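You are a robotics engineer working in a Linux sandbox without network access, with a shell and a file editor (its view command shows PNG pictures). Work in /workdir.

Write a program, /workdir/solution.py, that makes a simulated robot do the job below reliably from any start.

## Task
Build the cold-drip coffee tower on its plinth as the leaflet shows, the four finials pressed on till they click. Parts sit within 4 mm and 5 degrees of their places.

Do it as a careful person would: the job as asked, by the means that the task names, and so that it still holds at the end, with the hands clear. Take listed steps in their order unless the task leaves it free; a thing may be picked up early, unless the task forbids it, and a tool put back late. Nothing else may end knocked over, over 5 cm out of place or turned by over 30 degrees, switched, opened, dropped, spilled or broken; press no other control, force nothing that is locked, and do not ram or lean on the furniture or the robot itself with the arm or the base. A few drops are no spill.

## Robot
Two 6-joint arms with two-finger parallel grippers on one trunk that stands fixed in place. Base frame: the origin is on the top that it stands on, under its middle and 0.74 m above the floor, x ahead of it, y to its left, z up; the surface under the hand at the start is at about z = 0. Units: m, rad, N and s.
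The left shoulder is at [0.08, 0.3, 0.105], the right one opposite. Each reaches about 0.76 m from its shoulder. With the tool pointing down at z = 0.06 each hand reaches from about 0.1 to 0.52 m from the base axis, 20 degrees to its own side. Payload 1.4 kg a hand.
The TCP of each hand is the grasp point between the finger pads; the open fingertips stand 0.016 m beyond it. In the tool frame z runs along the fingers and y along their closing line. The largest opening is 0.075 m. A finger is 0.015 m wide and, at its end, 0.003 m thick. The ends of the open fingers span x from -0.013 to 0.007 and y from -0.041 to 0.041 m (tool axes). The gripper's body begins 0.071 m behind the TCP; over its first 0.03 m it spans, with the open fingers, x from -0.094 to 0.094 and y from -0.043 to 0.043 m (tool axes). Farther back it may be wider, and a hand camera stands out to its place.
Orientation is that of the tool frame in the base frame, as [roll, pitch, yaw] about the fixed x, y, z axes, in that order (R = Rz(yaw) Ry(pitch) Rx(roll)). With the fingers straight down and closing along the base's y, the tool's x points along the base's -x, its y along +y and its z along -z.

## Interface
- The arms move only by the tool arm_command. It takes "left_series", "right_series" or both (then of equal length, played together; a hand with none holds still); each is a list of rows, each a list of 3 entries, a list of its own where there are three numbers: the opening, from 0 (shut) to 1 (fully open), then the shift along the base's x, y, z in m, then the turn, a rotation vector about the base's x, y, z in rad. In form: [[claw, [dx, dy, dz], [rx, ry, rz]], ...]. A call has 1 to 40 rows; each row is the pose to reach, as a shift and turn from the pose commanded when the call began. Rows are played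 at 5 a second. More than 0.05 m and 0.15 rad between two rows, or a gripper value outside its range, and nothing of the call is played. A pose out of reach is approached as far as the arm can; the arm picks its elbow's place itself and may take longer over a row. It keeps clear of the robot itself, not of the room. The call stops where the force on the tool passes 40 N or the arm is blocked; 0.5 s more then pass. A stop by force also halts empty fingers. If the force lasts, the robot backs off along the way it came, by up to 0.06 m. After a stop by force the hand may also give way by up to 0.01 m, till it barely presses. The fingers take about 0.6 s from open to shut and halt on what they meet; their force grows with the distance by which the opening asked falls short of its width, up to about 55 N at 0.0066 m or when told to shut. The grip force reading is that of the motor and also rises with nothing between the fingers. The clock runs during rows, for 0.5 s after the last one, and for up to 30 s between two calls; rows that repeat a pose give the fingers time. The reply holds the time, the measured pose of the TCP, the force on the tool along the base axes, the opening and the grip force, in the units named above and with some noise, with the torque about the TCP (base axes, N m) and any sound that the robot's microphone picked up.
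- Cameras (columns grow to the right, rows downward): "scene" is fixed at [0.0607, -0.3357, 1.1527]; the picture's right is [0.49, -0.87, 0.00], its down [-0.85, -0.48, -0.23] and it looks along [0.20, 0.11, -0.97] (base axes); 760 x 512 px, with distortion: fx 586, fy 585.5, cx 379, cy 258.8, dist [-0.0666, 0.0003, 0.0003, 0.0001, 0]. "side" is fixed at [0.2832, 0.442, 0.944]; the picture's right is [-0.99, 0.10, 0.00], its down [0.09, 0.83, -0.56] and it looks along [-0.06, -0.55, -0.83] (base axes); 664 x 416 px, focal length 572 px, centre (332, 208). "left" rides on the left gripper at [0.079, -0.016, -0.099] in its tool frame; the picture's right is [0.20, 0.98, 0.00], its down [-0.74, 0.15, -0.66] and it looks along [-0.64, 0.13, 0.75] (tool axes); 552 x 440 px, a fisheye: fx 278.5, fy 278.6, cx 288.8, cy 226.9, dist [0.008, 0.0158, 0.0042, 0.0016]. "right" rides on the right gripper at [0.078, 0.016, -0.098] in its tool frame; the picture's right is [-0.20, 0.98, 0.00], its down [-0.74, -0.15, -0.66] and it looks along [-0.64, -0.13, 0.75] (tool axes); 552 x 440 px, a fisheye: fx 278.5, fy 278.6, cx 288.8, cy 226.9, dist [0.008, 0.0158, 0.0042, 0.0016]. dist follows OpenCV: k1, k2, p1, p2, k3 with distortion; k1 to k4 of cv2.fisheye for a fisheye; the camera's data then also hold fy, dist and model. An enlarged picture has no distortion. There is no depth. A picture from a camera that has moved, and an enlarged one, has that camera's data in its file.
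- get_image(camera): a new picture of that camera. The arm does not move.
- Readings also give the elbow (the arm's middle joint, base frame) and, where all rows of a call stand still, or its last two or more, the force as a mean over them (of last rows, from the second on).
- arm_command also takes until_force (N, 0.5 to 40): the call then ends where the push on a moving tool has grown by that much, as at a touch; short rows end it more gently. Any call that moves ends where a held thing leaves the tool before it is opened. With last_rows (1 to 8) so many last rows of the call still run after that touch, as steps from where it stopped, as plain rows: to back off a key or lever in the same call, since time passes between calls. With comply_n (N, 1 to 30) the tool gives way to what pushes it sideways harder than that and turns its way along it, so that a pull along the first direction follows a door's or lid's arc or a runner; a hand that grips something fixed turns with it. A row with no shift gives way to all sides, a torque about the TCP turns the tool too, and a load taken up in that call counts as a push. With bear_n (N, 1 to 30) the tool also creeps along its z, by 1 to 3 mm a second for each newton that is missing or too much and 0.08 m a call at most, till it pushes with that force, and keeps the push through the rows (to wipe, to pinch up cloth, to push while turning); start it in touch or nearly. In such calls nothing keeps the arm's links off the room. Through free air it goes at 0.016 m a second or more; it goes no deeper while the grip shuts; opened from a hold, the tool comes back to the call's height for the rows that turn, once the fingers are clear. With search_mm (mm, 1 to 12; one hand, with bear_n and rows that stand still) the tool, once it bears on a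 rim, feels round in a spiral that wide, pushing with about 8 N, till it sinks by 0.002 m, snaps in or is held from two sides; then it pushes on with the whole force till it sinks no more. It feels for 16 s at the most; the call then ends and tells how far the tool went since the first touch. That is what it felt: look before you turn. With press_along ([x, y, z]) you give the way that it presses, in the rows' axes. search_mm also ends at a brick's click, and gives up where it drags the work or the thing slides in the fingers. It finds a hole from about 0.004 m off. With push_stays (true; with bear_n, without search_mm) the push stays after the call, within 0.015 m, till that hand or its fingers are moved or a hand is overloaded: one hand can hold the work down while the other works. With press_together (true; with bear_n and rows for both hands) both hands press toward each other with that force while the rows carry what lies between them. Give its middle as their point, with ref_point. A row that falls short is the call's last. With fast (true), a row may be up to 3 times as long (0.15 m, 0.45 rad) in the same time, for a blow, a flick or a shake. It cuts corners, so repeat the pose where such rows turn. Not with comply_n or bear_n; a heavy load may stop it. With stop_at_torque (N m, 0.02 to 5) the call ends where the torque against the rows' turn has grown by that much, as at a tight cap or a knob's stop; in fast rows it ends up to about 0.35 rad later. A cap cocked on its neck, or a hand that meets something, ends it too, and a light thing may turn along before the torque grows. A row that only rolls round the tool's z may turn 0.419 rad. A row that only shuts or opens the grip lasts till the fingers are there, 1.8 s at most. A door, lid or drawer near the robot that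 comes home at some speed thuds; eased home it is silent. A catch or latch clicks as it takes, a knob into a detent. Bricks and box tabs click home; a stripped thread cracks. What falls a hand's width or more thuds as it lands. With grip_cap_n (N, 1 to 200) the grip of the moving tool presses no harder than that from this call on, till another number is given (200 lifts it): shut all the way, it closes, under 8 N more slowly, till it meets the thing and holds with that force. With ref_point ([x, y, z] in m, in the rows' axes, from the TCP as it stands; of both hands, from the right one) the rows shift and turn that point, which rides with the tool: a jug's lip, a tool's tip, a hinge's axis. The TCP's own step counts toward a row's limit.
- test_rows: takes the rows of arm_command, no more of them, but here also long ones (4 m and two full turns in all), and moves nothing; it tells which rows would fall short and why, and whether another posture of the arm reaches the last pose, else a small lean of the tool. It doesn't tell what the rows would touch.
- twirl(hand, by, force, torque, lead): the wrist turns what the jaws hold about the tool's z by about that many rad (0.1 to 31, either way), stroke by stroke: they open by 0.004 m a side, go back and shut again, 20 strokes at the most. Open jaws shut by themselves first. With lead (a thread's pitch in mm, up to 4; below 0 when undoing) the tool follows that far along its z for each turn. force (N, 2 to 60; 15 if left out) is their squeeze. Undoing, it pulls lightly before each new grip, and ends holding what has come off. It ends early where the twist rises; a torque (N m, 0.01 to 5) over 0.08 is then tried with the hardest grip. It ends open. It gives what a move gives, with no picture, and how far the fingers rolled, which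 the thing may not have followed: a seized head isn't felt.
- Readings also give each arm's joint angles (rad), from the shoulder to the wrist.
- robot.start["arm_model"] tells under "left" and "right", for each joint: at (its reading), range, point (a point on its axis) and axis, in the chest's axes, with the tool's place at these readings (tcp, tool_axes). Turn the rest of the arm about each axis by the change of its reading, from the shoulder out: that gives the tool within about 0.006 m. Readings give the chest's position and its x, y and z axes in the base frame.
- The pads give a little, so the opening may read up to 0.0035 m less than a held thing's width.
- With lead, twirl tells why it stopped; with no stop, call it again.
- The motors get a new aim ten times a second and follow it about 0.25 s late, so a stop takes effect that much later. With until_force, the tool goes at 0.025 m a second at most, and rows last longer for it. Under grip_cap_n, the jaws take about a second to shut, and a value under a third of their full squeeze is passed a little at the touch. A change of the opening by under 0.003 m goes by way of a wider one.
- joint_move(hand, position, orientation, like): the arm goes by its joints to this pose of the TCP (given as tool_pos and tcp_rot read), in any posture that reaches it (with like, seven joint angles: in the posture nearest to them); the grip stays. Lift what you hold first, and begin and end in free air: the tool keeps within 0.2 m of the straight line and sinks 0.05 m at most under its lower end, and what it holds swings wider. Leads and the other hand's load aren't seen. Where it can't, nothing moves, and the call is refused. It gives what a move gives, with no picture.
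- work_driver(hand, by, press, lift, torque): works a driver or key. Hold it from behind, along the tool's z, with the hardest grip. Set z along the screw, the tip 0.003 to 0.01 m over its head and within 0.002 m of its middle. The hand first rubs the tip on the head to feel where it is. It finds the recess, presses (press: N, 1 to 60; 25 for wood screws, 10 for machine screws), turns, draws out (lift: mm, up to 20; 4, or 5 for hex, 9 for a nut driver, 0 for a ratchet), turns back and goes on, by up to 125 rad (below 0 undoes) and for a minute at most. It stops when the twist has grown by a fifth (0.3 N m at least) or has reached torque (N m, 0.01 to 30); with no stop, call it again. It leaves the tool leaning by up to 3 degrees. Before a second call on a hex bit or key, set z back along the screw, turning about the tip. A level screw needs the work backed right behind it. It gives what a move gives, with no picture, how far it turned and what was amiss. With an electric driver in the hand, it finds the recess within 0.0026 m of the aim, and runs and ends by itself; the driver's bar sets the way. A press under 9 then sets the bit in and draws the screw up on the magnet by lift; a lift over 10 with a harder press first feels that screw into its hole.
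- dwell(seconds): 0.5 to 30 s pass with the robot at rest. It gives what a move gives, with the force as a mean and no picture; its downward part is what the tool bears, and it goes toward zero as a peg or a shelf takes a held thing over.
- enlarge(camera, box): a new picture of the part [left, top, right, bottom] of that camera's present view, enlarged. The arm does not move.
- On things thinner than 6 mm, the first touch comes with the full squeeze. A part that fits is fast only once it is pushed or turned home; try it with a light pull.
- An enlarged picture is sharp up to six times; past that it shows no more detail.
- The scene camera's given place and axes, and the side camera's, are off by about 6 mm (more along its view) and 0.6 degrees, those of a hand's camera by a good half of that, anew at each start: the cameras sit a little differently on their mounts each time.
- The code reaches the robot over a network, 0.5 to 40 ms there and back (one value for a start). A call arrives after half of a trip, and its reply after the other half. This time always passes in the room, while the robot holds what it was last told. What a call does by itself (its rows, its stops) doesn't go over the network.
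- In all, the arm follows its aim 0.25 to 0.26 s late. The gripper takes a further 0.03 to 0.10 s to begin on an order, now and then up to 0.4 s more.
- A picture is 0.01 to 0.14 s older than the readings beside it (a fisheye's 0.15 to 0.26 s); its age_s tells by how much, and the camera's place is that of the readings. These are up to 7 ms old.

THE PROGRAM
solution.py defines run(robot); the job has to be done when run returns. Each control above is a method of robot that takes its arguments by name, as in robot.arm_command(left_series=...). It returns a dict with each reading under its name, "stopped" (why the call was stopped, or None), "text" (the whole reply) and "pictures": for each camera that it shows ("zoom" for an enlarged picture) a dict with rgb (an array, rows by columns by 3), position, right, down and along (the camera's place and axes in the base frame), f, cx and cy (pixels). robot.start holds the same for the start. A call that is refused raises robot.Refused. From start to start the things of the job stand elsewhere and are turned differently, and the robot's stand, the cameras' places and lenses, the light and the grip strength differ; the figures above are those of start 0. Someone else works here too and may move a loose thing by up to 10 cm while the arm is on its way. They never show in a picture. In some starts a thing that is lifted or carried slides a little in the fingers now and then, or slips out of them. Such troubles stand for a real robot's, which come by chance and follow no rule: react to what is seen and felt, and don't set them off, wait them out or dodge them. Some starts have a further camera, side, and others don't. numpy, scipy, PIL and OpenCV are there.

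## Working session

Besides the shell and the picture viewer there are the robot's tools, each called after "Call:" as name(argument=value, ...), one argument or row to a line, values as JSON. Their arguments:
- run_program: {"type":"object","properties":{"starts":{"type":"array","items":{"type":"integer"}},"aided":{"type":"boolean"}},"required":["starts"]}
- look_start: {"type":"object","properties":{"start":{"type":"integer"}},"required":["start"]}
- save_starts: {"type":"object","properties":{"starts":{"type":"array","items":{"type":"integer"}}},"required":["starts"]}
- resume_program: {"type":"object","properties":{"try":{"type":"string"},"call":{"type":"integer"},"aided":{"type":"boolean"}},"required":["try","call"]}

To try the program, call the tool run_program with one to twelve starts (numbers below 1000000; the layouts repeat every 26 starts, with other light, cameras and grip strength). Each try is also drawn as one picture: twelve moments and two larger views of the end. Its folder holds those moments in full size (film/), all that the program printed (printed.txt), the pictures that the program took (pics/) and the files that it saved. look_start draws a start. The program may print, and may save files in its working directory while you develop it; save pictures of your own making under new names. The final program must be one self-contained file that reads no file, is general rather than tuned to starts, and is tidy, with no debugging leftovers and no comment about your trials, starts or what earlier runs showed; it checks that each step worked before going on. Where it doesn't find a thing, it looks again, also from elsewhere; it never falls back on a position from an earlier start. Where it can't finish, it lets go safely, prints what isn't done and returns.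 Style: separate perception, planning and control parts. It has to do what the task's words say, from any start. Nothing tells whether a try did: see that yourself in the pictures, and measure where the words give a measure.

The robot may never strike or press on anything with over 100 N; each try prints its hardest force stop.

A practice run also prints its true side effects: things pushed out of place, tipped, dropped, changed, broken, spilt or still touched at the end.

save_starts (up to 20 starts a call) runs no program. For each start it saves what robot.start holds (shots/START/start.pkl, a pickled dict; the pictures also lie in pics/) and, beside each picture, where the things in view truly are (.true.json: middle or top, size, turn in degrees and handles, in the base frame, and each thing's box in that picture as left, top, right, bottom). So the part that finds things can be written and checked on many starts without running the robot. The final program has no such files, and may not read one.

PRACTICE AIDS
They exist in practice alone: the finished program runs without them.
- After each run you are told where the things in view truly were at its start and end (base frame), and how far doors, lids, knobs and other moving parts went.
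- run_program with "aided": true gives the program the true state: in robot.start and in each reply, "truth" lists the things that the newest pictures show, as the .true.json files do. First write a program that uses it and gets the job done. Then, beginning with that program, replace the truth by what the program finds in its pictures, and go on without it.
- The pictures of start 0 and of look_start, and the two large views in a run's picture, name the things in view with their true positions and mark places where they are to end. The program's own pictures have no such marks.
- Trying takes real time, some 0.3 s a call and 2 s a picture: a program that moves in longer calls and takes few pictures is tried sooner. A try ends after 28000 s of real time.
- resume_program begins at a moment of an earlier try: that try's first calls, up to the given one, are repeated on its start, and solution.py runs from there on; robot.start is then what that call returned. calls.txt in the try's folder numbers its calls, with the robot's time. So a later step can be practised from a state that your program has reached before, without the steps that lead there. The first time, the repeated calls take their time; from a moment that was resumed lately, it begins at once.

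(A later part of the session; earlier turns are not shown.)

```bash
cd /workdir; cat src/30_view.py src/35_build.py src/40_belief.py
```

```text
# ---------------------------------------------------------------- perception: pictures and outline fitting

class View:
    """One picture with its lens. Points are given in the camera's own frame."""

    DIRECTIONS = 12

    def __init__(self, picture):
        self.rgb = np.ascontiguousarray(picture["rgb"], np.uint8)
        self.size = np.array(self.rgb.shape[1::-1])
        self.focal = np.array([picture["f"], picture.get("fy", picture["f"])], float)
        self.centre = np.array([picture["cx"], picture["cy"]], float) - 0.5
        self.model, self.dist = picture.get("model"), picture.get("dist")
        u, _, v = np.linalg.svd(np.array([picture["right"], picture["down"], picture["along"]], float).T)
        self.told_pose = frame(u @ v, picture["position"])
        self.image = cv2.GaussianBlur(np.sqrt(self.rgb.astype(np.float32) / 255 + 0.02), (0, 0), 0.7)
        self._responses = {}

    def project(self, points):
        points = np.atleast_2d(points)
        if self.model == "fisheye":
            radius = np.maximum(np.hypot(points[:, 0], points[:, 1]), 1e-9)
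            angle = np.arctan2(radius, points[:, 2])
            flat = points[:, :2] * (angle * np.polyval(np.r_[self.dist[::-1], 1], angle ** 2) / radius)[:, None]
        else:
            flat = points[:, :2] / np.maximum(points[:, 2:], 1e-3)
            if self.model == "radial":
                k1, k2, p1, p2, k3 = self.dist
                (x, y), r2 = flat.T, np.minimum(np.sum(flat ** 2, axis=1), 3.0)
                flat = flat * np.polyval([k3, k2, k1, 1], r2)[:, None]
                flat += np.c_[2 * p1 * x * y + p2 * (r2 + 2 * x * x), p1 * (r2 + 2 * y * y) + 2 * p2 * x * y]
        return flat * self.focal + self.centre

    def slopes(self, points):
        """How the pixels change with the points: an array of 2 by 3 matrices."""
        pixels = self.project(points)
        return np.stack([self.project(points + d) - pixels for d in np.eye(3) * 1e-5], axis=2) / 1e-5

    def inside(self, pixels, margin=0):
        return np.all((pixels >= margin) & (pixels <= self.size - 1 - margin), axis=-1)

    def sample(self, image, pixels):
        pixels = np.asarray(pixels, np.float32)
        return cv2.remap(image, pixels[..., 0], pixels[..., 1], cv2.INTER_LINEAR, borderMode=cv2.BORDER_REPLICATE)

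    def responses(self, spread):
        """For each edge direction, a map of how near a clear edge of that direction is (0 to 1)."""
        if not self._responses:
            gx, gy = (cv2.Sobel(self.image, cv2.CV_32F, *order, scale=0.125) for order in ((1, 0), (0, 1)))
            xx, xy, yy = (cv2.GaussianBlur(np.sum(a * b, axis=2), (0, 0), 0.6) for a, b in ((gx, gx), (gx, gy), (gy, gy)))
            angle, strength = 0.5 * np.arctan2(2 * xy, xx - yy), np.sqrt(np.hypot(xx - yy, 2 * xy))
            self.noise = max(float(np.median(strength)), 0.001)
            clear = np.clip((strength - 2 * self.noise) / (5 * self.noise + 0.012), 0, 1)
            self._responses[0] = [clear * np.clip(1.3 - 2.6 * np.abs(np.sin(angle - k * np.pi / self.DIRECTIONS)), 0, 1)
                                  for k in range(self.DIRECTIONS)]
        if spread not in self._responses:
            disc = cv2.getStructuringElement(cv2.MORPH_ELLIPSE, (2 * (spread // 2) + 1,) * 2)
            maps = [cv2.GaussianBlur(cv2.dilate(m.astype(np.float32), disc), (0, 0), 0.5 * spread)
                    for m in self._responses[0]]
            self._responses[spread] = np.pad(maps, ((0, 0), (1, 1), (1, 1)))
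        return self._responses[spread]

    def support(self, pixels, normals, spread):
        """Edge response under each outline point; pixels may hold many placings of the outline."""
        direction = np.rint(np.arctan2(normals[:, 1], normals[:, 0]) / np.pi * self.DIRECTIONS).astype(int)
        index = np.clip(pixels + 1.5, 0, self.size + 1).astype(int)
        return self.responses(spread)[direction % self.DIRECTIONS, index[..., 1], index[..., 0]]

    def nearest_edges(self, pixels, normals, reach):
        """Distance along each normal to the likeliest edge within reach, and how clear that edge is."""
        offsets = np.arange(-np.ceil(reach) - 2, np.ceil(reach) + 2.1, 0.5)
        line = pixels[:, None] + offsets[:, None] * normals[:, None]
        along = normals[:, None, ::-1] * [1, -1]
        profile = sum(self.sample(self.image, line + k * along) for k in (-1.5, 0, 1.5)) / 3
        strength = np.linalg.norm(profile[:, 2:] - profile[:, :-2], axis=2)
        before, peak, after = strength[:, :-2], strength[:, 1:-1], strength[:, 2:]
        offsets = offsets[2:-2]
        clear = np.clip((peak - 1.5 * self.noise) / (4 * self.noise + 0.008), 0, 1) * ((peak >= before) & (peak > after))
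        best = np.argmax(clear * np.sqrt(peak) * np.exp(-2 * (offsets / reach) ** 2), axis=1)
        before, peak, after, clear = (x[np.arange(len(best)), best] for x in (before, peak, after, clear))
        return offsets[best] + 0.25 * (before - after) / np.minimum(before - 2 * peak + after, -1e-9), clear


@dataclass
class Outline:
    """The visible edges of a shape in one view, and how they move with a step of the shape's pose."""
    points: np.ndarray
    pixels: np.ndarray
    normals: np.ndarray
    motion: np.ndarray


def outline_of(view, shape, pose, occluders=()):
    """Outline of a shape whose pose is given in the camera's frame, as are those of the solids that may hide it."""
    points, tangents = [], []
    for solid, place in placed(shape, pose):
        p, t, facing = solid.outline(inverse(place)[:3, 3])
        points.append(apply(place, p[facing]))
        tangents.append(t[facing] @ place[:3, :3].T)
    points, tangents = np.concatenate(points), np.concatenate(tangents)
    keep = view.inside(view.project(points), 3) & (points[:, 2] > 0.02)
    for solid, place in placed(shape, pose) + list(occluders):
        back = inverse(place)
        keep[keep] = ~solid.hides(apply(back, points[keep]), back[:3, 3])
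    points, slopes = points[keep], view.slopes(points[keep])
    normals = unit(np.einsum("nij,nj->ni", slopes, tangents[keep]))[:, ::-1] * [1, -1]
    motion = np.concatenate([slopes, np.cross((points - pose[:3, 3])[:, None], slopes)], axis=2)
    return Outline(points, view.project(points), normals, motion)


@dataclass
class Fit:
    """A fitted pose in the camera's frame, what the picture alone tells of it, and the share of edges found."""
    pose: np.ndarray
    information: np.ndarray
    pull: np.ndarray
    quality: float
    points: np.ndarray


def search_pose(view, shape, pose, covariance, occluders=()):
    """The pose within the prior whose outline lies best on the picture's edges, by a narrowing random search."""
    random = np.random.default_rng(0)
    values, vectors = np.linalg.eigh(covariance)
    root = vectors * np.sqrt(np.maximum(values, 1e-14))
    best, scatter, count = np.zeros((1, 6)), np.eye(6), 3000
    for _ in range(6):
        line = outline_of(view, shape, moved(pose, root @ best[0]), occluders)
        if len(line.points) < 12:
            break
        some = random.permutation(len(line.points))[:220]
        motion = (line.motion[some] @ root).astype(np.float32)
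        blur = np.sqrt(np.mean(np.sum((motion @ scatter) ** 2, axis=2)))
        spread = int(2 ** np.clip(np.round(np.log2(max(blur, 1) / 2.5)), 0, 4))
        trials = np.r_[best, best[random.integers(len(best), size=count)] + random.normal(size=(count, 6)) @ scatter.T]
        pixels = line.pixels[some].astype(np.float32) + np.einsum(
            "nij,kj->kni", motion, (trials - best[0]).astype(np.float32), optimize=True)
        scores = view.support(pixels, line.normals[some], spread).mean(axis=1) - 0.002 * np.sum(trials ** 2, axis=1)
        best = trials[np.argsort(-scores)[:40]]
        if blur < 2.0:
            break
        stiffness = np.einsum("nij,nik->jk", motion, motion) / len(motion) / (0.45 * blur) ** 2
        scatter, count = np.linalg.cholesky(np.linalg.inv(stiffness + 1.5 * np.eye(6))), 1500
    return moved(pose, root @ best[0])


def fit_pose(view, shape, pose, covariance, occluders=()):
    """Fits the shape to the picture, given a prior pose and the covariance of a step from it."""
    prior, stiffness = pose, np.linalg.inv(covariance + 1e-12 * np.eye(6))
    view.responses(1)
    pose = search_pose(view, shape, prior, covariance, occluders)
    for reach in (5.0, 4.0, 3.0, 2.0, 2.0):
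        line = outline_of(view, shape, pose, occluders)
        if len(line.points) < 12:
            return Fit(prior, np.zeros((6, 6)), np.zeros(6), 0.0, line.points)
        gaps, clear = view.nearest_edges(line.pixels, line.normals, reach)
        rows, off, step = np.einsum("ni,nij->nj", line.normals, line.motion), step_between(prior, pose), np.zeros(6)
        for _ in range(4):
            weights = clear * np.clip(1 - ((gaps - rows @ step) / reach) ** 2, 0, 1) ** 2
            weights = weights * min(1.0, 120 / max(weights.sum(), 1))
            information, pull = rows.T @ (weights[:, None] * rows), rows.T @ (weights * gaps)
            step = np.linalg.solve(information + stiffness, pull - stiffness @ off)
        pose = moved(pose, step)
    found = (np.abs(gaps - rows @ step) < 1.2) * view.support(line.pixels, line.normals, 1).clip(0, 0.4) / 0.4
    return Fit(pose, information, pull - information @ step, float(found.mean()), line.points)
# ---------------------------------------------------------------- the robot's build

SIDES = {"left": 1, "right": -1}
LOWER = np.array([-2.583, -1.536, 0.035, -1.536, -1.536, -2.06])
UPPER = np.array([2.583, 2.06, 3.054, 1.536, 1.536, 2.06])
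AXES = np.array([(0, 0, 1), (0, 1, 0), (0, 1, 0), (0, 1, 0), (0, 0, -1), (1, 0, 0)], float)
ZEROS = np.array([0, 0, -np.pi / 2, 0, 0, 0])
LINKS = np.array([(0, 0, 0), (0.02, 0, 0), (0, 0, 0.264), (0.245, 0, 0.06), (0.074, 0, 0), (0, 0, 0)])
TOOL = frame([[0, 0, 1], [0, 1, 0], [-1, 0, 0]], (0.1663, 0, -0.044))
MASSES = np.array([0, 1.0, 1.0, 0.45, 0.4, 0.7])
CENTRES = np.array([(0, 0, 0), (0, 0, 0.13), (0.12, 0, 0.055), (0.05, 0, 0.03), (0, 0, 0), (0.07, 0, 0)])
WIDEST = 0.075

FINGER_END = Hull([(7, 0, 16), (-5, 0, 16), (6.3, 2.6, 15.5), (-4.5, 2.6, 15.5),
                   (7.5, 0, -10), (-30, 0, -10), (5, 7.4, -10), (-26, 7.4, -10)])
FINGER_ROOT = Hull([(8.5, -0.3, -8), (-29, -0.3, -8), (6, 7.6, -8), (-26, 7.6, -8),
                    (10, -0.3, -56), (-75, -0.3, -56), (6, 29, -46), (-75, 29, -46), (6, 29, -56)])
PALM = Hull(list(itertools.product((-94, 12), (-50, 50), (-52, -80))))
FINGER_BALLS = [(x, y, z, radius) for z, y, radius, xs in (
    (14, 1.3, 2, (-4, 0.5, 5)), (8, 1.9, 2.6, (-10, -3, 4.5)), (0, 2.6, 3.2, (-18, -11, -3, 4)),
    (-10, 3.7, 4.2, (-26, -16, -6, 3.5)), (-22, 7, 7.5, (-33, -22, -10, 1)), (-34, 10, 10.5, (-45, -31, -16, -2)),
    (-50, 14, 14, (-80, -62, -44, -25, -5))) for x in xs]
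PALM_BALLS = [(x, y, -68, 17) for x in (-80, -55, -30, -4) for y in (-29, 0, 29)] + [
    (-44, 0, -100, 33), (-44, 0, -130, 33), (-44, 0, -166, 36), (-86, 0, -95, 17)]
CAMERA_BALLS = [(87, 16, -108, 19), (62, 12, -110, 10), (42, 9, -112, 10), (22, 6, -114, 10), (2, 3, -116, 10)]
ARM_BALLS = {1: [(0, 0, 130, 42), (0, 0, 200, 42), (0, 0, 264, 50)],
             2: [(60, 0, 55, 42), (125, 0, 60, 38), (185, 0, 60, 38), (245, 0, 60, 42)],
             3: [(40, 0, 45, 36), (74, 0, 50, 40)]}


def shoulder(hand):
    return np.array([0.06, 0.3 * SIDES[hand], 0.105])


def told_pose(reply, hand):
    return frame(Rotation.from_euler("xyz", reply[hand + "_tcp_rot"]).as_matrix(), reply[hand + "_tool_pos"])


def link_frames(hand, joints, errors=np.zeros((6, 6))):
    """The frames of the six links and of the tool, for any array of postures."""
    angles = (np.asarray(joints) + ZEROS)[..., None, None]
    chain = [frame(pos=shoulder(hand))]
    for j, axis in enumerate(AXES):
        joint = np.zeros(angles.shape[:-3] + (4, 4)) + np.eye(4)
        angle, cross = angles[..., j, :, :], skew(axis)
        joint[..., :3, :3] += np.sin(angle) * cross + (1 - np.cos(angle)) * (cross @ cross)
        chain.append(chain[-1] @ moved(frame(pos=LINKS[j]), errors[j]) @ joint)
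    return np.stack(chain[1:] + [chain[-1] @ TOOL], axis=-3)


def tool_pose(hand, joints):
    return link_frames(hand, joints)[..., 6, :, :]


def joints_for(hand, poses):
    """The elbow-up posture for any array of tool poses; NaN where the arm is too short."""
    wrist = poses @ inverse(TOOL)
    x, y, z = np.moveaxis(wrist[..., :3, 3] - shoulder(hand), -1, 0)
    swing = np.arctan2(y, x)
    c, s = np.cos(swing)[..., None], np.sin(swing)[..., None]
    ahead, aside, up = (c * wrist[..., 0, :3] + s * wrist[..., 1, :3], c * wrist[..., 1, :3] - s * wrist[..., 0, :3],
                        wrist[..., 2, :3])
    pitch = np.arctan2(-up[..., 0], ahead[..., 0])
    out, rise = np.hypot(x, y) - LINKS[1, 0] - LINKS[4, 0] * np.cos(pitch), z + LINKS[4, 0] * np.sin(pitch)
    upper, fore = np.linalg.norm(LINKS[2:4], axis=1)
    with np.errstate(invalid="ignore"):
        bend = np.arccos((out ** 2 + rise ** 2 - upper ** 2 - fore ** 2) / (2 * upper * fore))
    lean = np.arctan2(out, rise) - np.arctan2(fore * np.sin(bend), upper + fore * np.cos(bend))
    elbow = bend + np.arctan2(LINKS[3, 2], LINKS[3, 0])
    return np.stack([swing, lean, elbow, pitch - lean - elbow + np.pi / 2, -np.arcsin(np.clip(aside[..., 0], -1, 1)),
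                     np.arctan2(-aside[..., 2], aside[..., 1])], axis=-1)


def joint_margin(joints):
    return np.nan_to_num(np.minimum(joints - LOWER, UPPER - joints).min(axis=-1), nan=-1)


def joint_slopes(frames, point):
    """The step at a point on the hand for a unit turn of each joint, in columns."""
    axes = np.einsum("jab,jb->ja", frames[:6, :3, :3], AXES)
    return np.r_[np.cross(axes, point - frames[:6, :3, 3]).T, axes.T]


def gravity_torques(frames):
    centres = np.einsum("jab,jb->ja", frames[:6, :3, :3], CENTRES) + frames[:6, :3, 3]
    return -9.81 * sum(MASSES[k] * joint_slopes(frames, centres[k])[2] * (np.arange(6) <= k) for k in range(6))


def finger_shape(solid, opening):
    return [(solid, np.diag([1.0, side, 1, 1]) @ shift(0, opening / 2, 0)) for side in (1, -1)]


def hand_shape(opening):
    return finger_shape(FINGER_END, opening) + finger_shape(FINGER_ROOT, opening) + shape_of(PALM)


def hand_balls(hand, opening):
    """Balls (x, y, z, radius) that cover the hand, in the tool's frame."""
    finger = np.array(FINGER_BALLS, float) + [0, opening * 500, 0, 0]
    camera = np.array(CAMERA_BALLS) * [1, -SIDES[hand], 1, 1]
    return np.r_[finger, finger * [1, -1, 1, 1], PALM_BALLS, camera] / 1000


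def robot_balls(frames, on_tool):
    """Centres and radii of balls that cover the arm and what rides on the tool, for any array of link frames."""
    groups = [(6, on_tool)] + [(link, np.array(balls) / 1000) for link, balls in ARM_BALLS.items()]
    centres = [balls[:, :3] @ np.swapaxes(frames[..., k, :3, :3], -1, -2) + frames[..., k, None, :3, 3]
               for k, balls in groups]
    return np.concatenate(centres, axis=-2), np.concatenate([balls[:, 3] for _, balls in groups])
# ---------------------------------------------------------------- perception: one joint estimate of robot and things

class Belief:
    """A Kalman filter over the errors of its members. Links are pairs of a member and a Jacobian."""

    def __init__(self):
        self.covariance, self.members = np.zeros((0, 0)), []

    def enrol(self, member, covariance):
        member.index = len(self.covariance) + np.arange(len(covariance))
        self.covariance = block_diag(self.covariance, covariance)
        self.members.append(member)

    def _rows(self, links):
        rows = np.zeros((6, len(self.covariance)))
        for member, slopes in links:
            rows[:, member.index] += slopes
        return rows

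    def spread(self, links):
        rows = self._rows(links)
        return rows @ self.covariance @ rows.T

    def rebase(self, index, links, noise):
        """From now on the six errors at index are those that the links give, plus fresh noise."""
        rows = self._rows(links)
        cross = rows @ self.covariance
        self.covariance[index, :], self.covariance[:, index] = cross, cross.T
        self.covariance[np.ix_(index, index)] = cross @ rows.T + noise

    def observe(self, links, information, pull):
        rows = self._rows(links)
        cross = self.covariance @ rows.T
        gain = cross @ np.linalg.inv(np.eye(6) + information @ rows @ cross)
        self.covariance -= gain @ information @ cross.T
        self.covariance = (self.covariance + self.covariance.T) / 2
        for member in self.members:
            member.nudge(gain[member.index] @ pull)


class Body:
    """A thing with its pose: in the base frame, or in the frame of the camera of the hand that holds it."""

    def __init__(self, belief, kind, pose, covariance):
        self.kind, self.pose, self.holder, self.seated = kind, pose, None, False
        belief.enrol(self, covariance)

    def nudge(self, step):
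        self.pose = moved(self.pose, step)


class FixedCamera:
    def __init__(self, belief, name, view):
        self.name, self.lens, self.pose = name, view, view.told_pose
        belief.enrol(self, variances([0.007] * 3, [0.01] * 3))

    def nudge(self, step):
        self.pose = moved(self.pose, step)

    def locate(self, view=None):
        return self.pose, np.eye(6)


class HandCamera:
    """The camera on a hand, with the arm's errors that set its true place apart from the one that is read.

    The errors are: each link's frame, each joint's give under gravity, its play to the side of the load and
    to the side of its last motion, the camera's mount, and a rest that fades as the arm moves.
    """
    FRAMES, GIVE, PLAY, LAG, MOUNT, REST = (slice(a, b) for a, b in itertools.pairwise((0, 36, 42, 48, 54, 60, 66)))
    REST_SPREAD = variances([0.0008] * 3, [0.004] * 3)

    def __init__(self, belief, hand, view, told_tool):
        self.belief, self.name, self.lens = belief, hand, view
        self.told_mount = inverse(told_tool) @ view.told_pose
        self.errors, self.joints, self.way, self.opening = np.zeros(66), joints_for(hand, told_tool), np.zeros(6), WIDEST
        frames = np.c_[np.full((6, 3), 0.0015), 0.006 + 0.035 * np.abs(AXES)]
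        frames[0] = 0.006, 0.006, 0.004, 0.013, 0.013, 0.04
        belief.enrol(self, block_diag(variances(frames.ravel(), [0, 0.003, 0.003, 0.015, 0.015, 0.015], [0.005] * 6,
                                                [0.0025] + [0.001] * 5, [0.003] * 3, [0.007] * 3), self.REST_SPREAD))

    def nudge(self, step):
        self.errors += step

    def track(self, joints, opening):
        """Takes in a new reading."""
        change = joints - self.joints
        self.way = np.clip(self.way + change / 0.003, -1, 1)
        self.joints, self.opening = joints, opening
        self.loosen(np.linalg.norm(change))

    def loosen(self, travel):
        kept = np.exp(-travel / 0.8)
        slopes = np.eye(66)[self.REST] * kept
        self.errors[self.REST] *= kept
        self.belief.rebase(self.index[self.REST], [(self, slopes)], (1 - kept ** 2) * self.REST_SPREAD)

    @property
    def mount(self):
        return moved(self.told_mount, self.errors[self.MOUNT])

    def _loads(self, joints):
        torques = gravity_torques(link_frames(self.name, joints))
        return np.array([torques, np.tanh(torques / 0.05), self.way])

    def _frames(self, joints):
        give = np.sum(self._loads(joints) * self.errors[self.GIVE.start:self.LAG.stop].reshape(3, 6), axis=0)
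        return link_frames(self.name, joints + give, self.errors[self.FRAMES].reshape(6, 6))

    def tool(self, joints=None):
        """The true pose of the tool at these readings."""
        return moved(self._frames(self.joints if joints is None else joints)[6], self.errors[self.REST])

    def readings_for(self, pose):
        """The joint readings at which the tool truly has this pose."""
        aim = joints = joints_for(self.name, pose)
        for _ in range(4):
            if np.all(np.isfinite(joints)):
                joints = joints + aim - joints_for(self.name, self.tool(joints))
        return joints

    def locate(self, view=None):
        """The camera's pose, at the view's readings if one is given, and how it moves with the errors."""
        joints = self.joints if view is None else joints_for(self.name, view.told_pose @ inverse(self.told_mount))
        frames, tool = self._frames(joints), self.tool(joints)
        pose = tool @ self.mount
        parents = [np.eye(3)] + list(frames[:5, :3, :3])
        columns = [carried(pose[:3, 3] - frames[j, :3, 3]) @ block_diag(parents[j], parents[j]) for j in range(6)]
        columns += [joint_slopes(frames, pose[:3, 3]) * load for load in self._loads(joints)]
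        columns += [block_diag(tool[:3, :3], tool[:3, :3]), carried(pose[:3, 3] - tool[:3, 3])]
        return pose, np.concatenate(columns, axis=1)
```

```bash
cd /workdir; cat src/42_spot.py src/44_world.py src/46_find.py src/50_plan.py
```

```text
# ---------------------------------------------------------------- perception: spotting things on the table by colour

def ramp(x, low, high):
    return np.clip((x - low) / (high - low), 0, 1).astype(np.float32)


class TopView:
    """A picture laid out flat on the table, with each spot's likeness to the colours of the kit."""
    CELL = 0.003
    GRID = np.stack(np.meshgrid(np.arange(-0.3, 0.85, CELL), np.arange(-0.95, 0.8, CELL), indexing="ij"), axis=-1)

    def __init__(self, view, camera_pose):
        self.view, self.camera_pose = view, camera_pose
        self.logs = np.log(cv2.GaussianBlur(view.rgb, (0, 0), 0.7).astype(np.float32) + 8)
        x, y = np.moveaxis(self.GRID, -1, 0)
        colours, self.seen = self._laid_out(0.0)
        middle = colours[self.seen & (x > 0.05) & (x < 0.5) & (np.abs(y + 0.1) < 0.5)]
        self.table = np.median(middle[middle[:, 0] >= np.median(middle[:, 0]) - 0.2], axis=0) if len(middle) else 0.0

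    def _laid_out(self, height):
        points = np.concatenate([self.GRID, np.full(self.GRID.shape[:2] + (1,), height)], axis=2)
        points = apply(inverse(self.camera_pose), points)
        pixels = self.view.project(points.reshape(-1, 3)).reshape(self.GRID.shape)
        return self.view.sample(self.logs, pixels), self.view.inside(pixels) & (points[..., 2] > 0.02)

    def likeness(self, height):
        colours, seen = self._laid_out(height)
        red, light, blue = np.moveaxis(colours - self.table, -1, 0)
        warm, yellow = red - light, light - blue
        maps = {"table": ramp(-np.abs(warm), -0.07, -0.04) * ramp(-np.abs(yellow - 0.02), -0.12, -0.07) * ramp(light, -0.6, -0.4),
                "dark wood": ramp(warm, 0.0, 0.06) * ramp(-light, 0.12, 0.3) * ramp(-yellow, -0.4, -0.25),
                "light wood": ramp(warm, 0.05, 0.12) * ramp(yellow, 0.03, 0.12),
                "brass": ramp(yellow, 0.25, 0.6) * ramp(-warm, -0.55, -0.4),
                "glass": ramp(-warm, 0.01, 0.05) * ramp(-light, 0.05, 0.2) * ramp(light, -1.5, -1.1),
                "white": ramp(-yellow, 0.03, 0.08) * ramp(light, -0.15, 0.0)}
        return {name: likeness * seen for name, likeness in maps.items()}

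    def shadow_of(self, clouds):
        """The spots of the table that the hulls of these clouds of points hide from the camera."""
        eye, mask = self.camera_pose[:3, 3], np.zeros(self.GRID.shape[:2], np.uint8)
        for points in clouds:
            flat = eye + (points - eye) * eye[2] / np.maximum(eye[2] - points[:, 2:], 0.05)
            cells = np.int32((flat[:, :2] - self.GRID[0, 0]) / self.CELL)[:, ::-1]
            cv2.fillConvexPoly(mask, cv2.convexHull(np.ascontiguousarray(cells)), 1)
        return cv2.dilate(mask, np.ones((7, 7))) > 0

    def spots(self, kind, count):
        """The likeliest poses of a thing that stands on the table: its colour within its footprint, table around."""
        colour, height, half_x, half_y, radius = kind.patch
        maps, half = self.likeness(height / 1000), np.array([half_x, half_y]) / 1000
        reach = int((np.hypot(*half) + radius / 1000 + 0.03) / self.CELL)
        offsets = np.stack(np.mgrid[-reach:reach + 1, -reach:reach + 1], axis=-1) * self.CELL
        yaws, scores = np.arange(0, np.pi, np.pi / 30 if half_x else np.pi), []
        for yaw in yaws:
            gap = np.linalg.norm(np.maximum(np.abs(offsets @ rot_z(yaw)[:2, :2]) - half, 0), axis=2) - radius / 1000
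            inner, outer = (np.float32(m / m.sum()) for m in (gap <= 0, (gap > 0.008) & (gap < 0.022)))
            scores.append(cv2.filter2D(maps[colour], -1, inner - 0.6 * outer)
                          * (0.25 + 0.75 * cv2.filter2D(maps["table"], -1, outer)))
        best, turned, found = np.max(scores, axis=0), np.argmax(scores, axis=0), []
        while len(found) < count and best.max() > 0.13:
            cell = np.unravel_index(best.argmax(), best.shape)
            found.append((float(best[cell]), frame(rot_z(yaws[turned[cell]]), np.r_[self.GRID[cell], 0])))
            best[np.linalg.norm(self.GRID - self.GRID[cell], axis=2) < max(1.2 * kind.radius, 0.018)] = 0
        return found
# ---------------------------------------------------------------- perception: keeping track of the things

def on_table(slide, twist=0.0):
    """Covariance of the pose of a thing that stands flat."""
    return variances([slide, slide, 0.0002, 0.001, 0.001, twist])


def standing(slide):
    """Covariance of the pose of a part relative to its seat."""
    return variances([slide, slide, 0.0003, 0.005, 0.005, 0.0])


class World:
    """The cameras and the things, and the ways to learn about them from pictures."""
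    GOOD_FIT = 0.5

    def __init__(self, robot):
        self.robot, self.belief, self.bodies, self.clutter = robot, Belief(), [], []
        views = {name: View(picture) for name, picture in robot.start["pictures"].items()}
        self.hands = {hand: HandCamera(self.belief, hand, views[hand], told_pose(robot.start, hand)) for hand in SIDES}
        self.fixed = [FixedCamera(self.belief, name, views[name]) for name in ("scene", "side") if name in views]

    def of_kind(self, kind):
        return [body for body in self.bodies if body.kind is kind]

    def pose_of(self, body):
        return body.holder.locate()[0] @ body.pose if body.holder else body.pose

    def obstacles(self, *skipped):
        return [(body.pose, body.kind.blocks) for body in self.bodies
                if body not in skipped and not body.holder] + self.clutter

    def add(self, kind, pose, covariance):
        self.bodies.append(Body(self.belief, kind, pose, covariance))
        return self.bodies[-1]

    def rest_on(self, body, support, pose, covariance):
        """Takes the body to stand at this pose, which is known relative to its support."""
        body.pose, body.holder = pose, None
        self.belief.rebase(body.index, [(support, carried(pose[:3, 3] - support.pose[:3, 3]))], covariance)

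    def doubt(self, body, covariance):
        self.belief.rebase(body.index, [(body, np.eye(6))], covariance)

    def take(self, body, camera):
        body.pose, links = self.sighting(camera, body)
        body.holder = camera
        self.belief.rebase(body.index, links, np.zeros((6, 6)))

    def leave(self, body):
        pose, slopes = body.holder.locate()
        body.pose, rot = pose @ body.pose, pose[:3, :3]
        links = [(body, block_diag(rot, rot)), (body.holder, carried(body.pose[:3, 3] - pose[:3, 3]) @ slopes)]
        body.holder = None
        self.belief.rebase(body.index, links, np.zeros((6, 6)))

    def sighting(self, camera, body, view=None):
        """The body's pose in the camera's frame, and the links that this depends on."""
        if body.holder is camera:
            return body.pose, [(body, np.eye(6))]
        pose, slopes = camera.locate(view)
        back = block_diag(pose[:3, :3].T, pose[:3, :3].T)
        lever = carried(body.pose[:3, 3] - pose[:3, 3])
        return inverse(pose) @ body.pose, [(body, back), (camera, -back @ lever @ slopes)]

    def picture(self, camera):
        return View(self.robot.get_image(camera=camera.name)["pictures"][camera.name])

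    def zoom(self, camera, points, margin):
        """An enlarged picture round points given in the camera's frame, or None if they are out of view."""
        lens = camera.lens
        pixels = lens.project(points)[points[:, 2] > 0.02]
        if not lens.inside(np.r_[pixels, pixels.mean(axis=0, keepdims=True)] if len(pixels) else pixels, 10).any():
            return None
        margin = margin * lens.focal[0] / np.linalg.norm(points.mean(axis=0))
        low, high = np.maximum(pixels.min(axis=0) - margin, 0), np.minimum(pixels.max(axis=0) + margin, lens.size)
        size = lens.size * np.clip(((high - low) / lens.size).max(), 1 / 6, 1)
        if size[0] > 0.6 * lens.size[0]:
            return self.picture(camera)
        corner = np.clip((low + high - size) / 2, 0, lens.size - size)
        box = np.r_[corner, corner + size].astype(int).tolist()
        return View(self.robot.enlarge(camera=camera.name, box=box)["pictures"]["zoom"])

    def occluders(self, camera, view, kind, pose, skipped=()):
        """The solids, in the camera's frame, that may hide a thing at this pose."""
        solids = placed(hand_shape(camera.opening), inverse(camera.mount)) if camera.name in SIDES else []
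        middle = apply(pose, kind.height / 2 * UP)
        for body in self.bodies:
            if body not in skipped and body.holder in (None, camera):
                other = self.sighting(camera, body, view)[0] if body.holder else inverse(camera.locate(view)[0]) @ body.pose
                centre = apply(other, body.kind.height / 2 * UP)
                reach = sum(np.hypot(k.radius, k.height / 2) / np.linalg.norm(c)
                            for k, c in ((kind, middle), (body.kind, centre)))
                if np.linalg.norm(unit(centre) - unit(middle)) < 1.2 * reach:
                    solids += placed(body.kind.shape, other)
        return solids

    def absorb(self, fit, prior, links, trust=1.0):
        """Takes in a fit, no further than the shapes are known: least of all in depth and for small outlines."""
        middle = fit.points.mean(axis=0)
        extent, ray = 2 * np.sqrt(np.mean(np.sum((fit.points - middle) ** 2, axis=1))), unit(middle)
        floor = block_diag(np.eye(3) + np.outer(ray, ray) * (middle @ middle) / extent ** 2, np.eye(3) * 2 / extent ** 2)
        lever = carried(fit.pose[:3, 3] - middle)
        damping = np.linalg.inv(np.eye(6) + fit.information @ lever @ floor @ lever.T * (0.0002 / trust) ** 2)
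        pull = fit.information @ step_between(prior, fit.pose) + fit.pull
        self.belief.observe(links, damping @ fit.information, damping @ pull)

    def fit(self, camera, view, body, riders=()):
        """Fits the body, together with the riders that stand on it, to a picture."""
        prior, links = self.sighting(camera, body, view)
        shape = body.kind.shape + [solid for rider in riders
                                   for solid in placed(rider.kind.shape, inverse(body.pose) @ rider.pose)]
        axis = prior[:3, 2] * body.kind.round
        spread = 2 * self.belief.spread(links) + block_diag(np.eye(3) * 0.0004 ** 2, (np.eye(3) - np.outer(axis, axis)) * 0.004 ** 2)
        occluders = self.occluders(camera, view, body.kind, prior, [body, *riders])
        return fit_pose(view, shape, prior, spread, occluders), prior, links

    def measure(self, camera, body, riders=()):
        """Looks at a body and takes in what is seen. Returns the share of its edges that were found, None if unseen."""
        prior, links = self.sighting(camera, body)
        points = np.concatenate([apply(prior @ inverse(body.pose) @ b.pose, corners_of(b.kind.blocks)) for b in (body, *riders)])
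        view = self.zoom(camera, points, 0.003 + 2.5 * np.sqrt(np.linalg.eigvalsh(self.belief.spread(links)[:3, :3]).max()))
        if view is None:
            return None
        fit, prior, links = self.fit(camera, view, body, riders)
        if len(fit.points) < 30:
            return None
        if fit.quality > self.GOOD_FIT:
            self.absorb(fit, prior, links, 0.3 if riders else 1.0)
        return fit.quality

    def measure_fingers(self, camera):
        """Finds where the camera sits on its hand from the fingertips that it sees."""
        prior, shape = inverse(camera.mount), finger_shape(FINGER_END, camera.opening)
        tips = apply(prior, [(0, y * (camera.opening / 2 + 0.006), z) for y in (-1, 1) for z in (-0.008, 0.018)])
        view = self.zoom(camera, tips, 0.01)
        slopes = -block_diag(prior[:3, :3], prior[:3, :3]) @ carried(-camera.mount[:3, 3])
        links = [(camera, slopes @ np.eye(len(camera.errors))[camera.MOUNT])]
        spread = 2 * self.belief.spread(links) + variances([0.0004] * 3, [0.002] * 3)
        fit = fit_pose(view, shape, prior, spread, placed(finger_shape(FINGER_ROOT, camera.opening), prior))
        if fit.quality > 0.7:
            self.absorb(fit, prior, links)
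        return fit.quality > 0.7
# ---------------------------------------------------------------- perception: finding what is missing

class Finder:
    """Finds the kit's things in wide pictures, and maps the bare table and whatever else stands on it."""

    def __init__(self, world):
        self.world = world
        self.bare, self.covered = np.zeros((2,) + TopView.GRID.shape[:2], bool)

    def missing(self):
        return {kind: count - len(self.world.of_kind(kind)) for kind, count in STOCK.items()
                if len(self.world.of_kind(kind)) < count}

    def scan(self, camera, least_quality):
        view = self.world.picture(camera)
        top = TopView(view, camera.locate(view)[0])
        for kind in STOCK:
            for _, pose in top.spots(kind, STOCK[kind] + 5) if kind in self.missing() else ():
                if kind in self.missing() and not self._taken(kind, pose):
                    self._try(camera, kind, pose, least_quality)
            if self.world.of_kind(PLINTH) and not self.world.of_kind(LEAFLET) and camera.name not in SIDES:
                self._add_leaflet(camera, view)
        if camera.name not in SIDES:
            self._map(top)

    def _taken(self, kind, pose):
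        points = apply(pose, [(0, 0, 0.005), (0, 0, kind.height / 2)])
        return any(block_distances(points, [(body.pose, body.kind.blocks * [1, 1, 1, 0, 1, 1])]).min() < 0.003
                   for body in self.world.bodies if not body.holder)

    def _try(self, camera, kind, pose, least_quality):
        """Looks closely at a spot and, if a missing thing of this colour stands there, adds it."""
        world = self.world
        view = world.zoom(camera, apply(inverse(camera.locate()[0]) @ pose, corners_of(kind.blocks)), 0.025 if kind is RACK else 0.015)
        if view is None:
            return
        back, fits = inverse(camera.locate(view)[0]), []
        axes = block_diag(back[:3, :3], back[:3, :3])
        for rival in (CARAFE, CYLINDER, FLASK) if kind.patch[0] == "glass" else (kind,):
            shape = rival.shape + [solid for rider, at in ON_RACK * (kind is RACK) for solid in placed(rider.shape, at)]
            spread = axes @ variances([0.006, 0.006, 0.005, 0.008, 0.008, 0 if kind.round else 0.05]) @ axes.T
            for prior in (back @ pose, back @ pose @ spin(np.pi))[:1 + (kind is RACK)]:
                fit = fit_pose(view, shape, prior, spread, world.occluders(camera, view, rival, prior))
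                if len(fit.points) > 0.5 * len(outline_of(view, shape, prior).points):
                    fits.append((fit, rival))
        fit, kind = max(fits, key=lambda pair: pair[0].quality, default=(None, None))
        if kind in self.missing() and fit.quality > least_quality + 0.08 * (kind is FINIAL):
            found = inverse(back) @ fit.pose
            body = world.add(kind, frame(rot_z(yaw_of(found)), found[:3, 3] * [1, 1, 0]), on_table(0.03, 0.1 * (not kind.round)))
            world.absorb(fit, *world.sighting(camera, body, view))
            for rider, at in ON_RACK * (kind is RACK):
                world.rest_on(world.add(rider, at, np.eye(6)), body, body.pose @ at, standing(0.0005))

    def _add_leaflet(self, camera, view):
        """The leaflet leans behind the plinth, on the side away from the robot."""
        plinth, back = self.world.of_kind(PLINTH)[0].pose, inverse(camera.locate(view)[0])
        pose = plinth @ spin(np.copysign(np.pi / 2, plinth[:2, 1] @ plinth[:2, 3])) @ frame(rot_y(LEAFLET_LEAN), (0.26, 0, 0))
        axes, pose = block_diag(back[:3, :3], back[:3, :3]), back @ pose
        for slide, twist in ((0.04, 0.1), (0.01, 0.02)):
            spread = axes @ variances([slide, slide, 0.004, 0.005, 0.005, twist]) @ axes.T
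            fit = fit_pose(view, LEAFLET.shape, pose, spread)
            pose = fit.pose
        if fit.quality > 0.6:
            self.world.add(LEAFLET, inverse(back) @ pose, on_table(0.005, 0.01))

    def _map(self, top):
        """Notes where the table is bare, and where something covers it that is neither the robot nor a known thing."""
        world = self.world
        things = [apply(pose, corners_of(blocks)) for pose, blocks in STAND] + [
            apply(world.pose_of(body), corners_of(body.kind.blocks)) for body in world.bodies]
        arms = [centre + circle(8) * (radius + 0.02) for camera in world.hands.values() for centre, radius in zip(
            *robot_balls(link_frames(camera.name, camera.joints), hand_balls(camera.name, camera.opening)))]
        bare, clear_view = cv2.blur(top.likeness(0.0)["table"], (2, 2)) > 0.5, top.seen & ~top.shadow_of(arms)
        self.bare = bare | self.bare & ~clear_view
        self.covered = (self.covered | clear_view) & ~self.bare & ~top.shadow_of(things)
        other = self.covered.astype(np.uint8)
        beyond = cv2.morphologyEx(other | ~top.seen, cv2.MORPH_OPEN, cv2.getStructuringElement(cv2.MORPH_ELLIPSE, (45, 45)))
        depth = cv2.distanceTransform(other, cv2.DIST_L2, 5) * top.CELL * (cv2.dilate(beyond, np.ones((9, 9))) == 0)
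        depth *= np.min([np.linalg.norm(top.GRID - shoulder(hand)[:2], axis=2) for hand in SIDES], axis=0) < 0.7
        world.clutter = []
        while depth.max() > 0.008 and len(world.clutter) < 40:
            cell = np.unravel_index(depth.argmax(), depth.shape)
            radius = depth[cell]
            world.clutter.append((shift(*top.GRID[cell], 0), np.array([drum(radius + 0.004, 0, 0.02 + 2 * radius)])))
            depth[np.linalg.norm(top.GRID - top.GRID[cell], axis=2) < 1.2 * radius + 0.006] = 0
# ---------------------------------------------------------------- planning: free space, grasps and paths

STAND = [(np.eye(4), np.array([drum(60, 0, 70), drum(25, 0, 900)]) / 1000)] + [
    (shift(*shoulder(hand)[:2], 0), np.array([(35, 100, 2, 0, 0, 22), drum(48, 0, 150)]) / 1000) for hand in SIDES]
RESTING_ARM = np.array([drum(75, 150, 250), drum(130, 250, 600)]) / 1000
TILTS = np.radians([-20, -10, 0, 8, 16, 24, 30, 36, 42, 48])
SPARE_OPENING = 0.018
HOVER = 0.015


class Space:
    """What one arm must keep clear of: the table, the robot, and things given as pairs of a pose and its blocks."""

    def __init__(self, hand, things):
        others = [(shift(*shoulder(other)[:2], 0), RESTING_ARM) for other in SIDES if other != hand]
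        self.hand, self.things = hand, list(things) + STAND + others

    def clearance(self, joints, on_tool):
        """For each posture, the least gap that is left after an allowance that grows away from the fingertips."""
        frames = link_frames(self.hand, joints)
        centres, radii = robot_balls(frames, on_tool)
        far = np.linalg.norm(centres - apply_each(frames[:, 6], (0, 0, 0.014))[:, None], axis=2)
        radii = radii + np.minimum(0.05 * far, 0.008)
        above_table = np.where(far < 0.045, centres[..., 2] + 0.01, centres[..., 2])
        gaps = np.minimum(block_distances(centres, self.things), above_table) - radii
        upper_arm = (centres - frames[:, 1, None, :3, 3])[:, :len(on_tool)] @ frames[:, 1, :3, :3]
        upper_arm[..., 2] -= np.clip(upper_arm[..., 2], 0, LINKS[2, 2])
        own = np.linalg.norm(upper_arm, axis=2) - 0.045 - radii[:, :len(on_tool)]
        return np.minimum(gaps.min(axis=1), own.min(axis=1))


def load_balls(kind, in_tool):
    """Balls that roughly fill a held part, in the tool's frame."""
    balls = []
    for half_x, half_y, corner, _, bottom, top in kind.blocks:
        radius = min(corner, max((top - bottom) / 2, 0.004), 0.012)
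        spots = corner * circle(10) * (1 - radius / corner) if corner > radius else np.zeros((1, 3))
        if half_x:
            spots = np.array(list(itertools.product(np.linspace(-1, 1, 9) * (half_x + corner - radius),
                                                    np.linspace(-1, 1, 3) * (half_y + corner - radius), [0])))
        levels = np.linspace(bottom + radius, max(top - radius, bottom + radius), int((top - bottom) / 0.016) + 1)
        balls += [np.r_[apply(in_tool, spot + level * UP), radius] for spot in spots for level in levels]
    return np.array(balls)


def grasps_of(kind):
    """Tool poses in the part's frame, one for each tilt of the hand about the line that the fingers close on."""
    for tilt in TILTS:
        height = kind.grip[0] + 0.006 * np.cos(tilt) + max(0.007 * np.sin(tilt), -0.005 * np.sin(tilt))
        yield tilt, frame(rot_y(np.pi - tilt), height * UP) @ shift(0, 0, -0.010)


def likenesses(kind):
    """The turns about its own axis that leave a part looking the same."""
    count = 36 if kind.round else 2
    return np.array([spin(2 * np.pi * k / count) for k in range(count)])


def hover_height(kind):
    """How far the hand rises from its grasp till the fingertips are clear of the part."""
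    return kind.height - kind.grip[0] + HOVER


def best_stance(space, kind, pose, grasp, rise):
    """Of the like poses of a part, the one at which the grasp is easiest, with a score that is positive if it works."""
    poses = pose @ likenesses(kind)
    lifts = np.array([shift(0, 0, z) for z in np.linspace(0, rise, 4)])
    joints = joints_for(space.hand, lifts[:, None] @ poses @ grasp)
    margin = np.minimum(joint_margin(joints), np.nan_to_num(joints[..., 2]) - 0.45).min(axis=0) - 0.05
    score = np.minimum(margin / 0.15, 1)
    usable = np.flatnonzero(score > 0)
    if len(usable):
        balls = hand_balls(space.hand, min(kind.grip[1] + SPARE_OPENING, WIDEST))
        gaps = space.clearance(joints[:, usable].reshape(-1, 6), balls).reshape(4, -1).min(axis=0)
        twist = np.abs(joints[0, usable, 4]) + 0.5 * np.abs(joints[0, usable, 5])
        stretch = np.maximum(1.2 - joints[0, usable, 2], 0)
        score[usable] = np.minimum(score[usable], np.minimum(gaps / 0.012, 1)) / (1 + 0.08 * twist + 0.4 * stretch)
    return score.max(), poses[score.argmax()]


@dataclass
class Transfer:
    """One hand takes a part from one pose to another, with the tool at the grasp's pose in the part's frame."""
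    score: float
    hand: str
    grasp: np.ndarray
    source: np.ndarray
    target: np.ndarray


def plan_transfers(spaces, kind, source, target, depth):
    """All workable ways to take a part to a target that it sinks into by depth, the best first."""
    found = []
    for space, (tilt, grasp) in itertools.product(spaces, grasps_of(kind)):
        at_source, first = best_stance(space, kind, source, grasp, max(hover_height(kind), 2 * HOVER))
        if at_source > 0:
            at_target, last = best_stance(space, kind, target, grasp, max(hover_height(kind), depth + HOVER))
            score = min(at_source, at_target) + 0.2 * max(at_source, at_target) * (at_target > 0)
            found.append(Transfer(score / (1 + 0.4 * abs(tilt - 0.15)), space.hand, grasp, first, last))
    return sorted((t for t in found if t.score > 0), key=lambda t: -t.score)


def postures_between(hand, a, b, pace):
    """Postures on the straight line from a to b (without a), at most pace apart at the tool."""
    poses = tool_pose(hand, np.linspace(a, b, 6))
    steps = np.array([step_between(*pair) for pair in itertools.pairwise(poses)])
    length = 5 * max(np.linalg.norm(steps[:, :3], axis=1).max(), np.linalg.norm(steps[:, 3:], axis=1).max() / 3)
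    return np.linspace(a, b, int(max(length, np.abs(b - a).max() / 4) / pace) + 2)[1:]


def plan_path(space, start, goal, on_tool):
    """Corner postures of a short path that keeps its distance from everything, or None."""
    ends = tool_pose(space.hand, np.array([start, goal]))[:, :3, 3]
    end_gaps = space.clearance(np.array([start, goal]), on_tool)

    def slack(a, b):
        postures = postures_between(space.hand, a, b, 0.012)
        from_ends = np.linalg.norm(tool_pose(space.hand, postures)[:, None, :3, 3] - ends, axis=2)
        wanted = np.minimum((np.minimum(end_gaps, 0.008) - 0.003 + 0.12 * from_ends).min(axis=1), 0.025)
        return (space.clearance(postures, on_tool) - wanted).min()

    def exits(joints):
        pose, found = tool_pose(space.hand, joints), [(joints, 1.0)]
        inward = unit((shoulder(space.hand) - pose[:3, 3]) * [1, 1, 0])
        for rise, back in itertools.product((0.03, 0.06, 0.1, 0.15, 0.21, 0.28), (0, 0.4, 1.0)):
            above = joints_for(space.hand, frame(pos=rise * (UP + back * inward)) @ pose)
            if np.all(np.isfinite(above)) and abs(above[0] - joints[0]) < 0.5:
                above = np.clip(above, LOWER + 0.06, UPPER - 0.06)
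                found.append((above, slack(joints, above)))
        return found

    def length(pair):
        corners = tool_pose(space.hand, np.array([start, pair[0][0], pair[1][0], goal]))[:, :3, 3]
        return np.linalg.norm(np.diff(corners, axis=0), axis=1).sum()

    best, best_slack = None, -0.008
    for (first, out), (last, back) in sorted(itertools.product(exits(start), exits(goal)), key=length):
        if min(out, back) > best_slack and (through := min(out, back, slack(first, last))) > best_slack:
            best, best_slack = [first, last, goal], through
            if through >= 0:
                break
    return best
```

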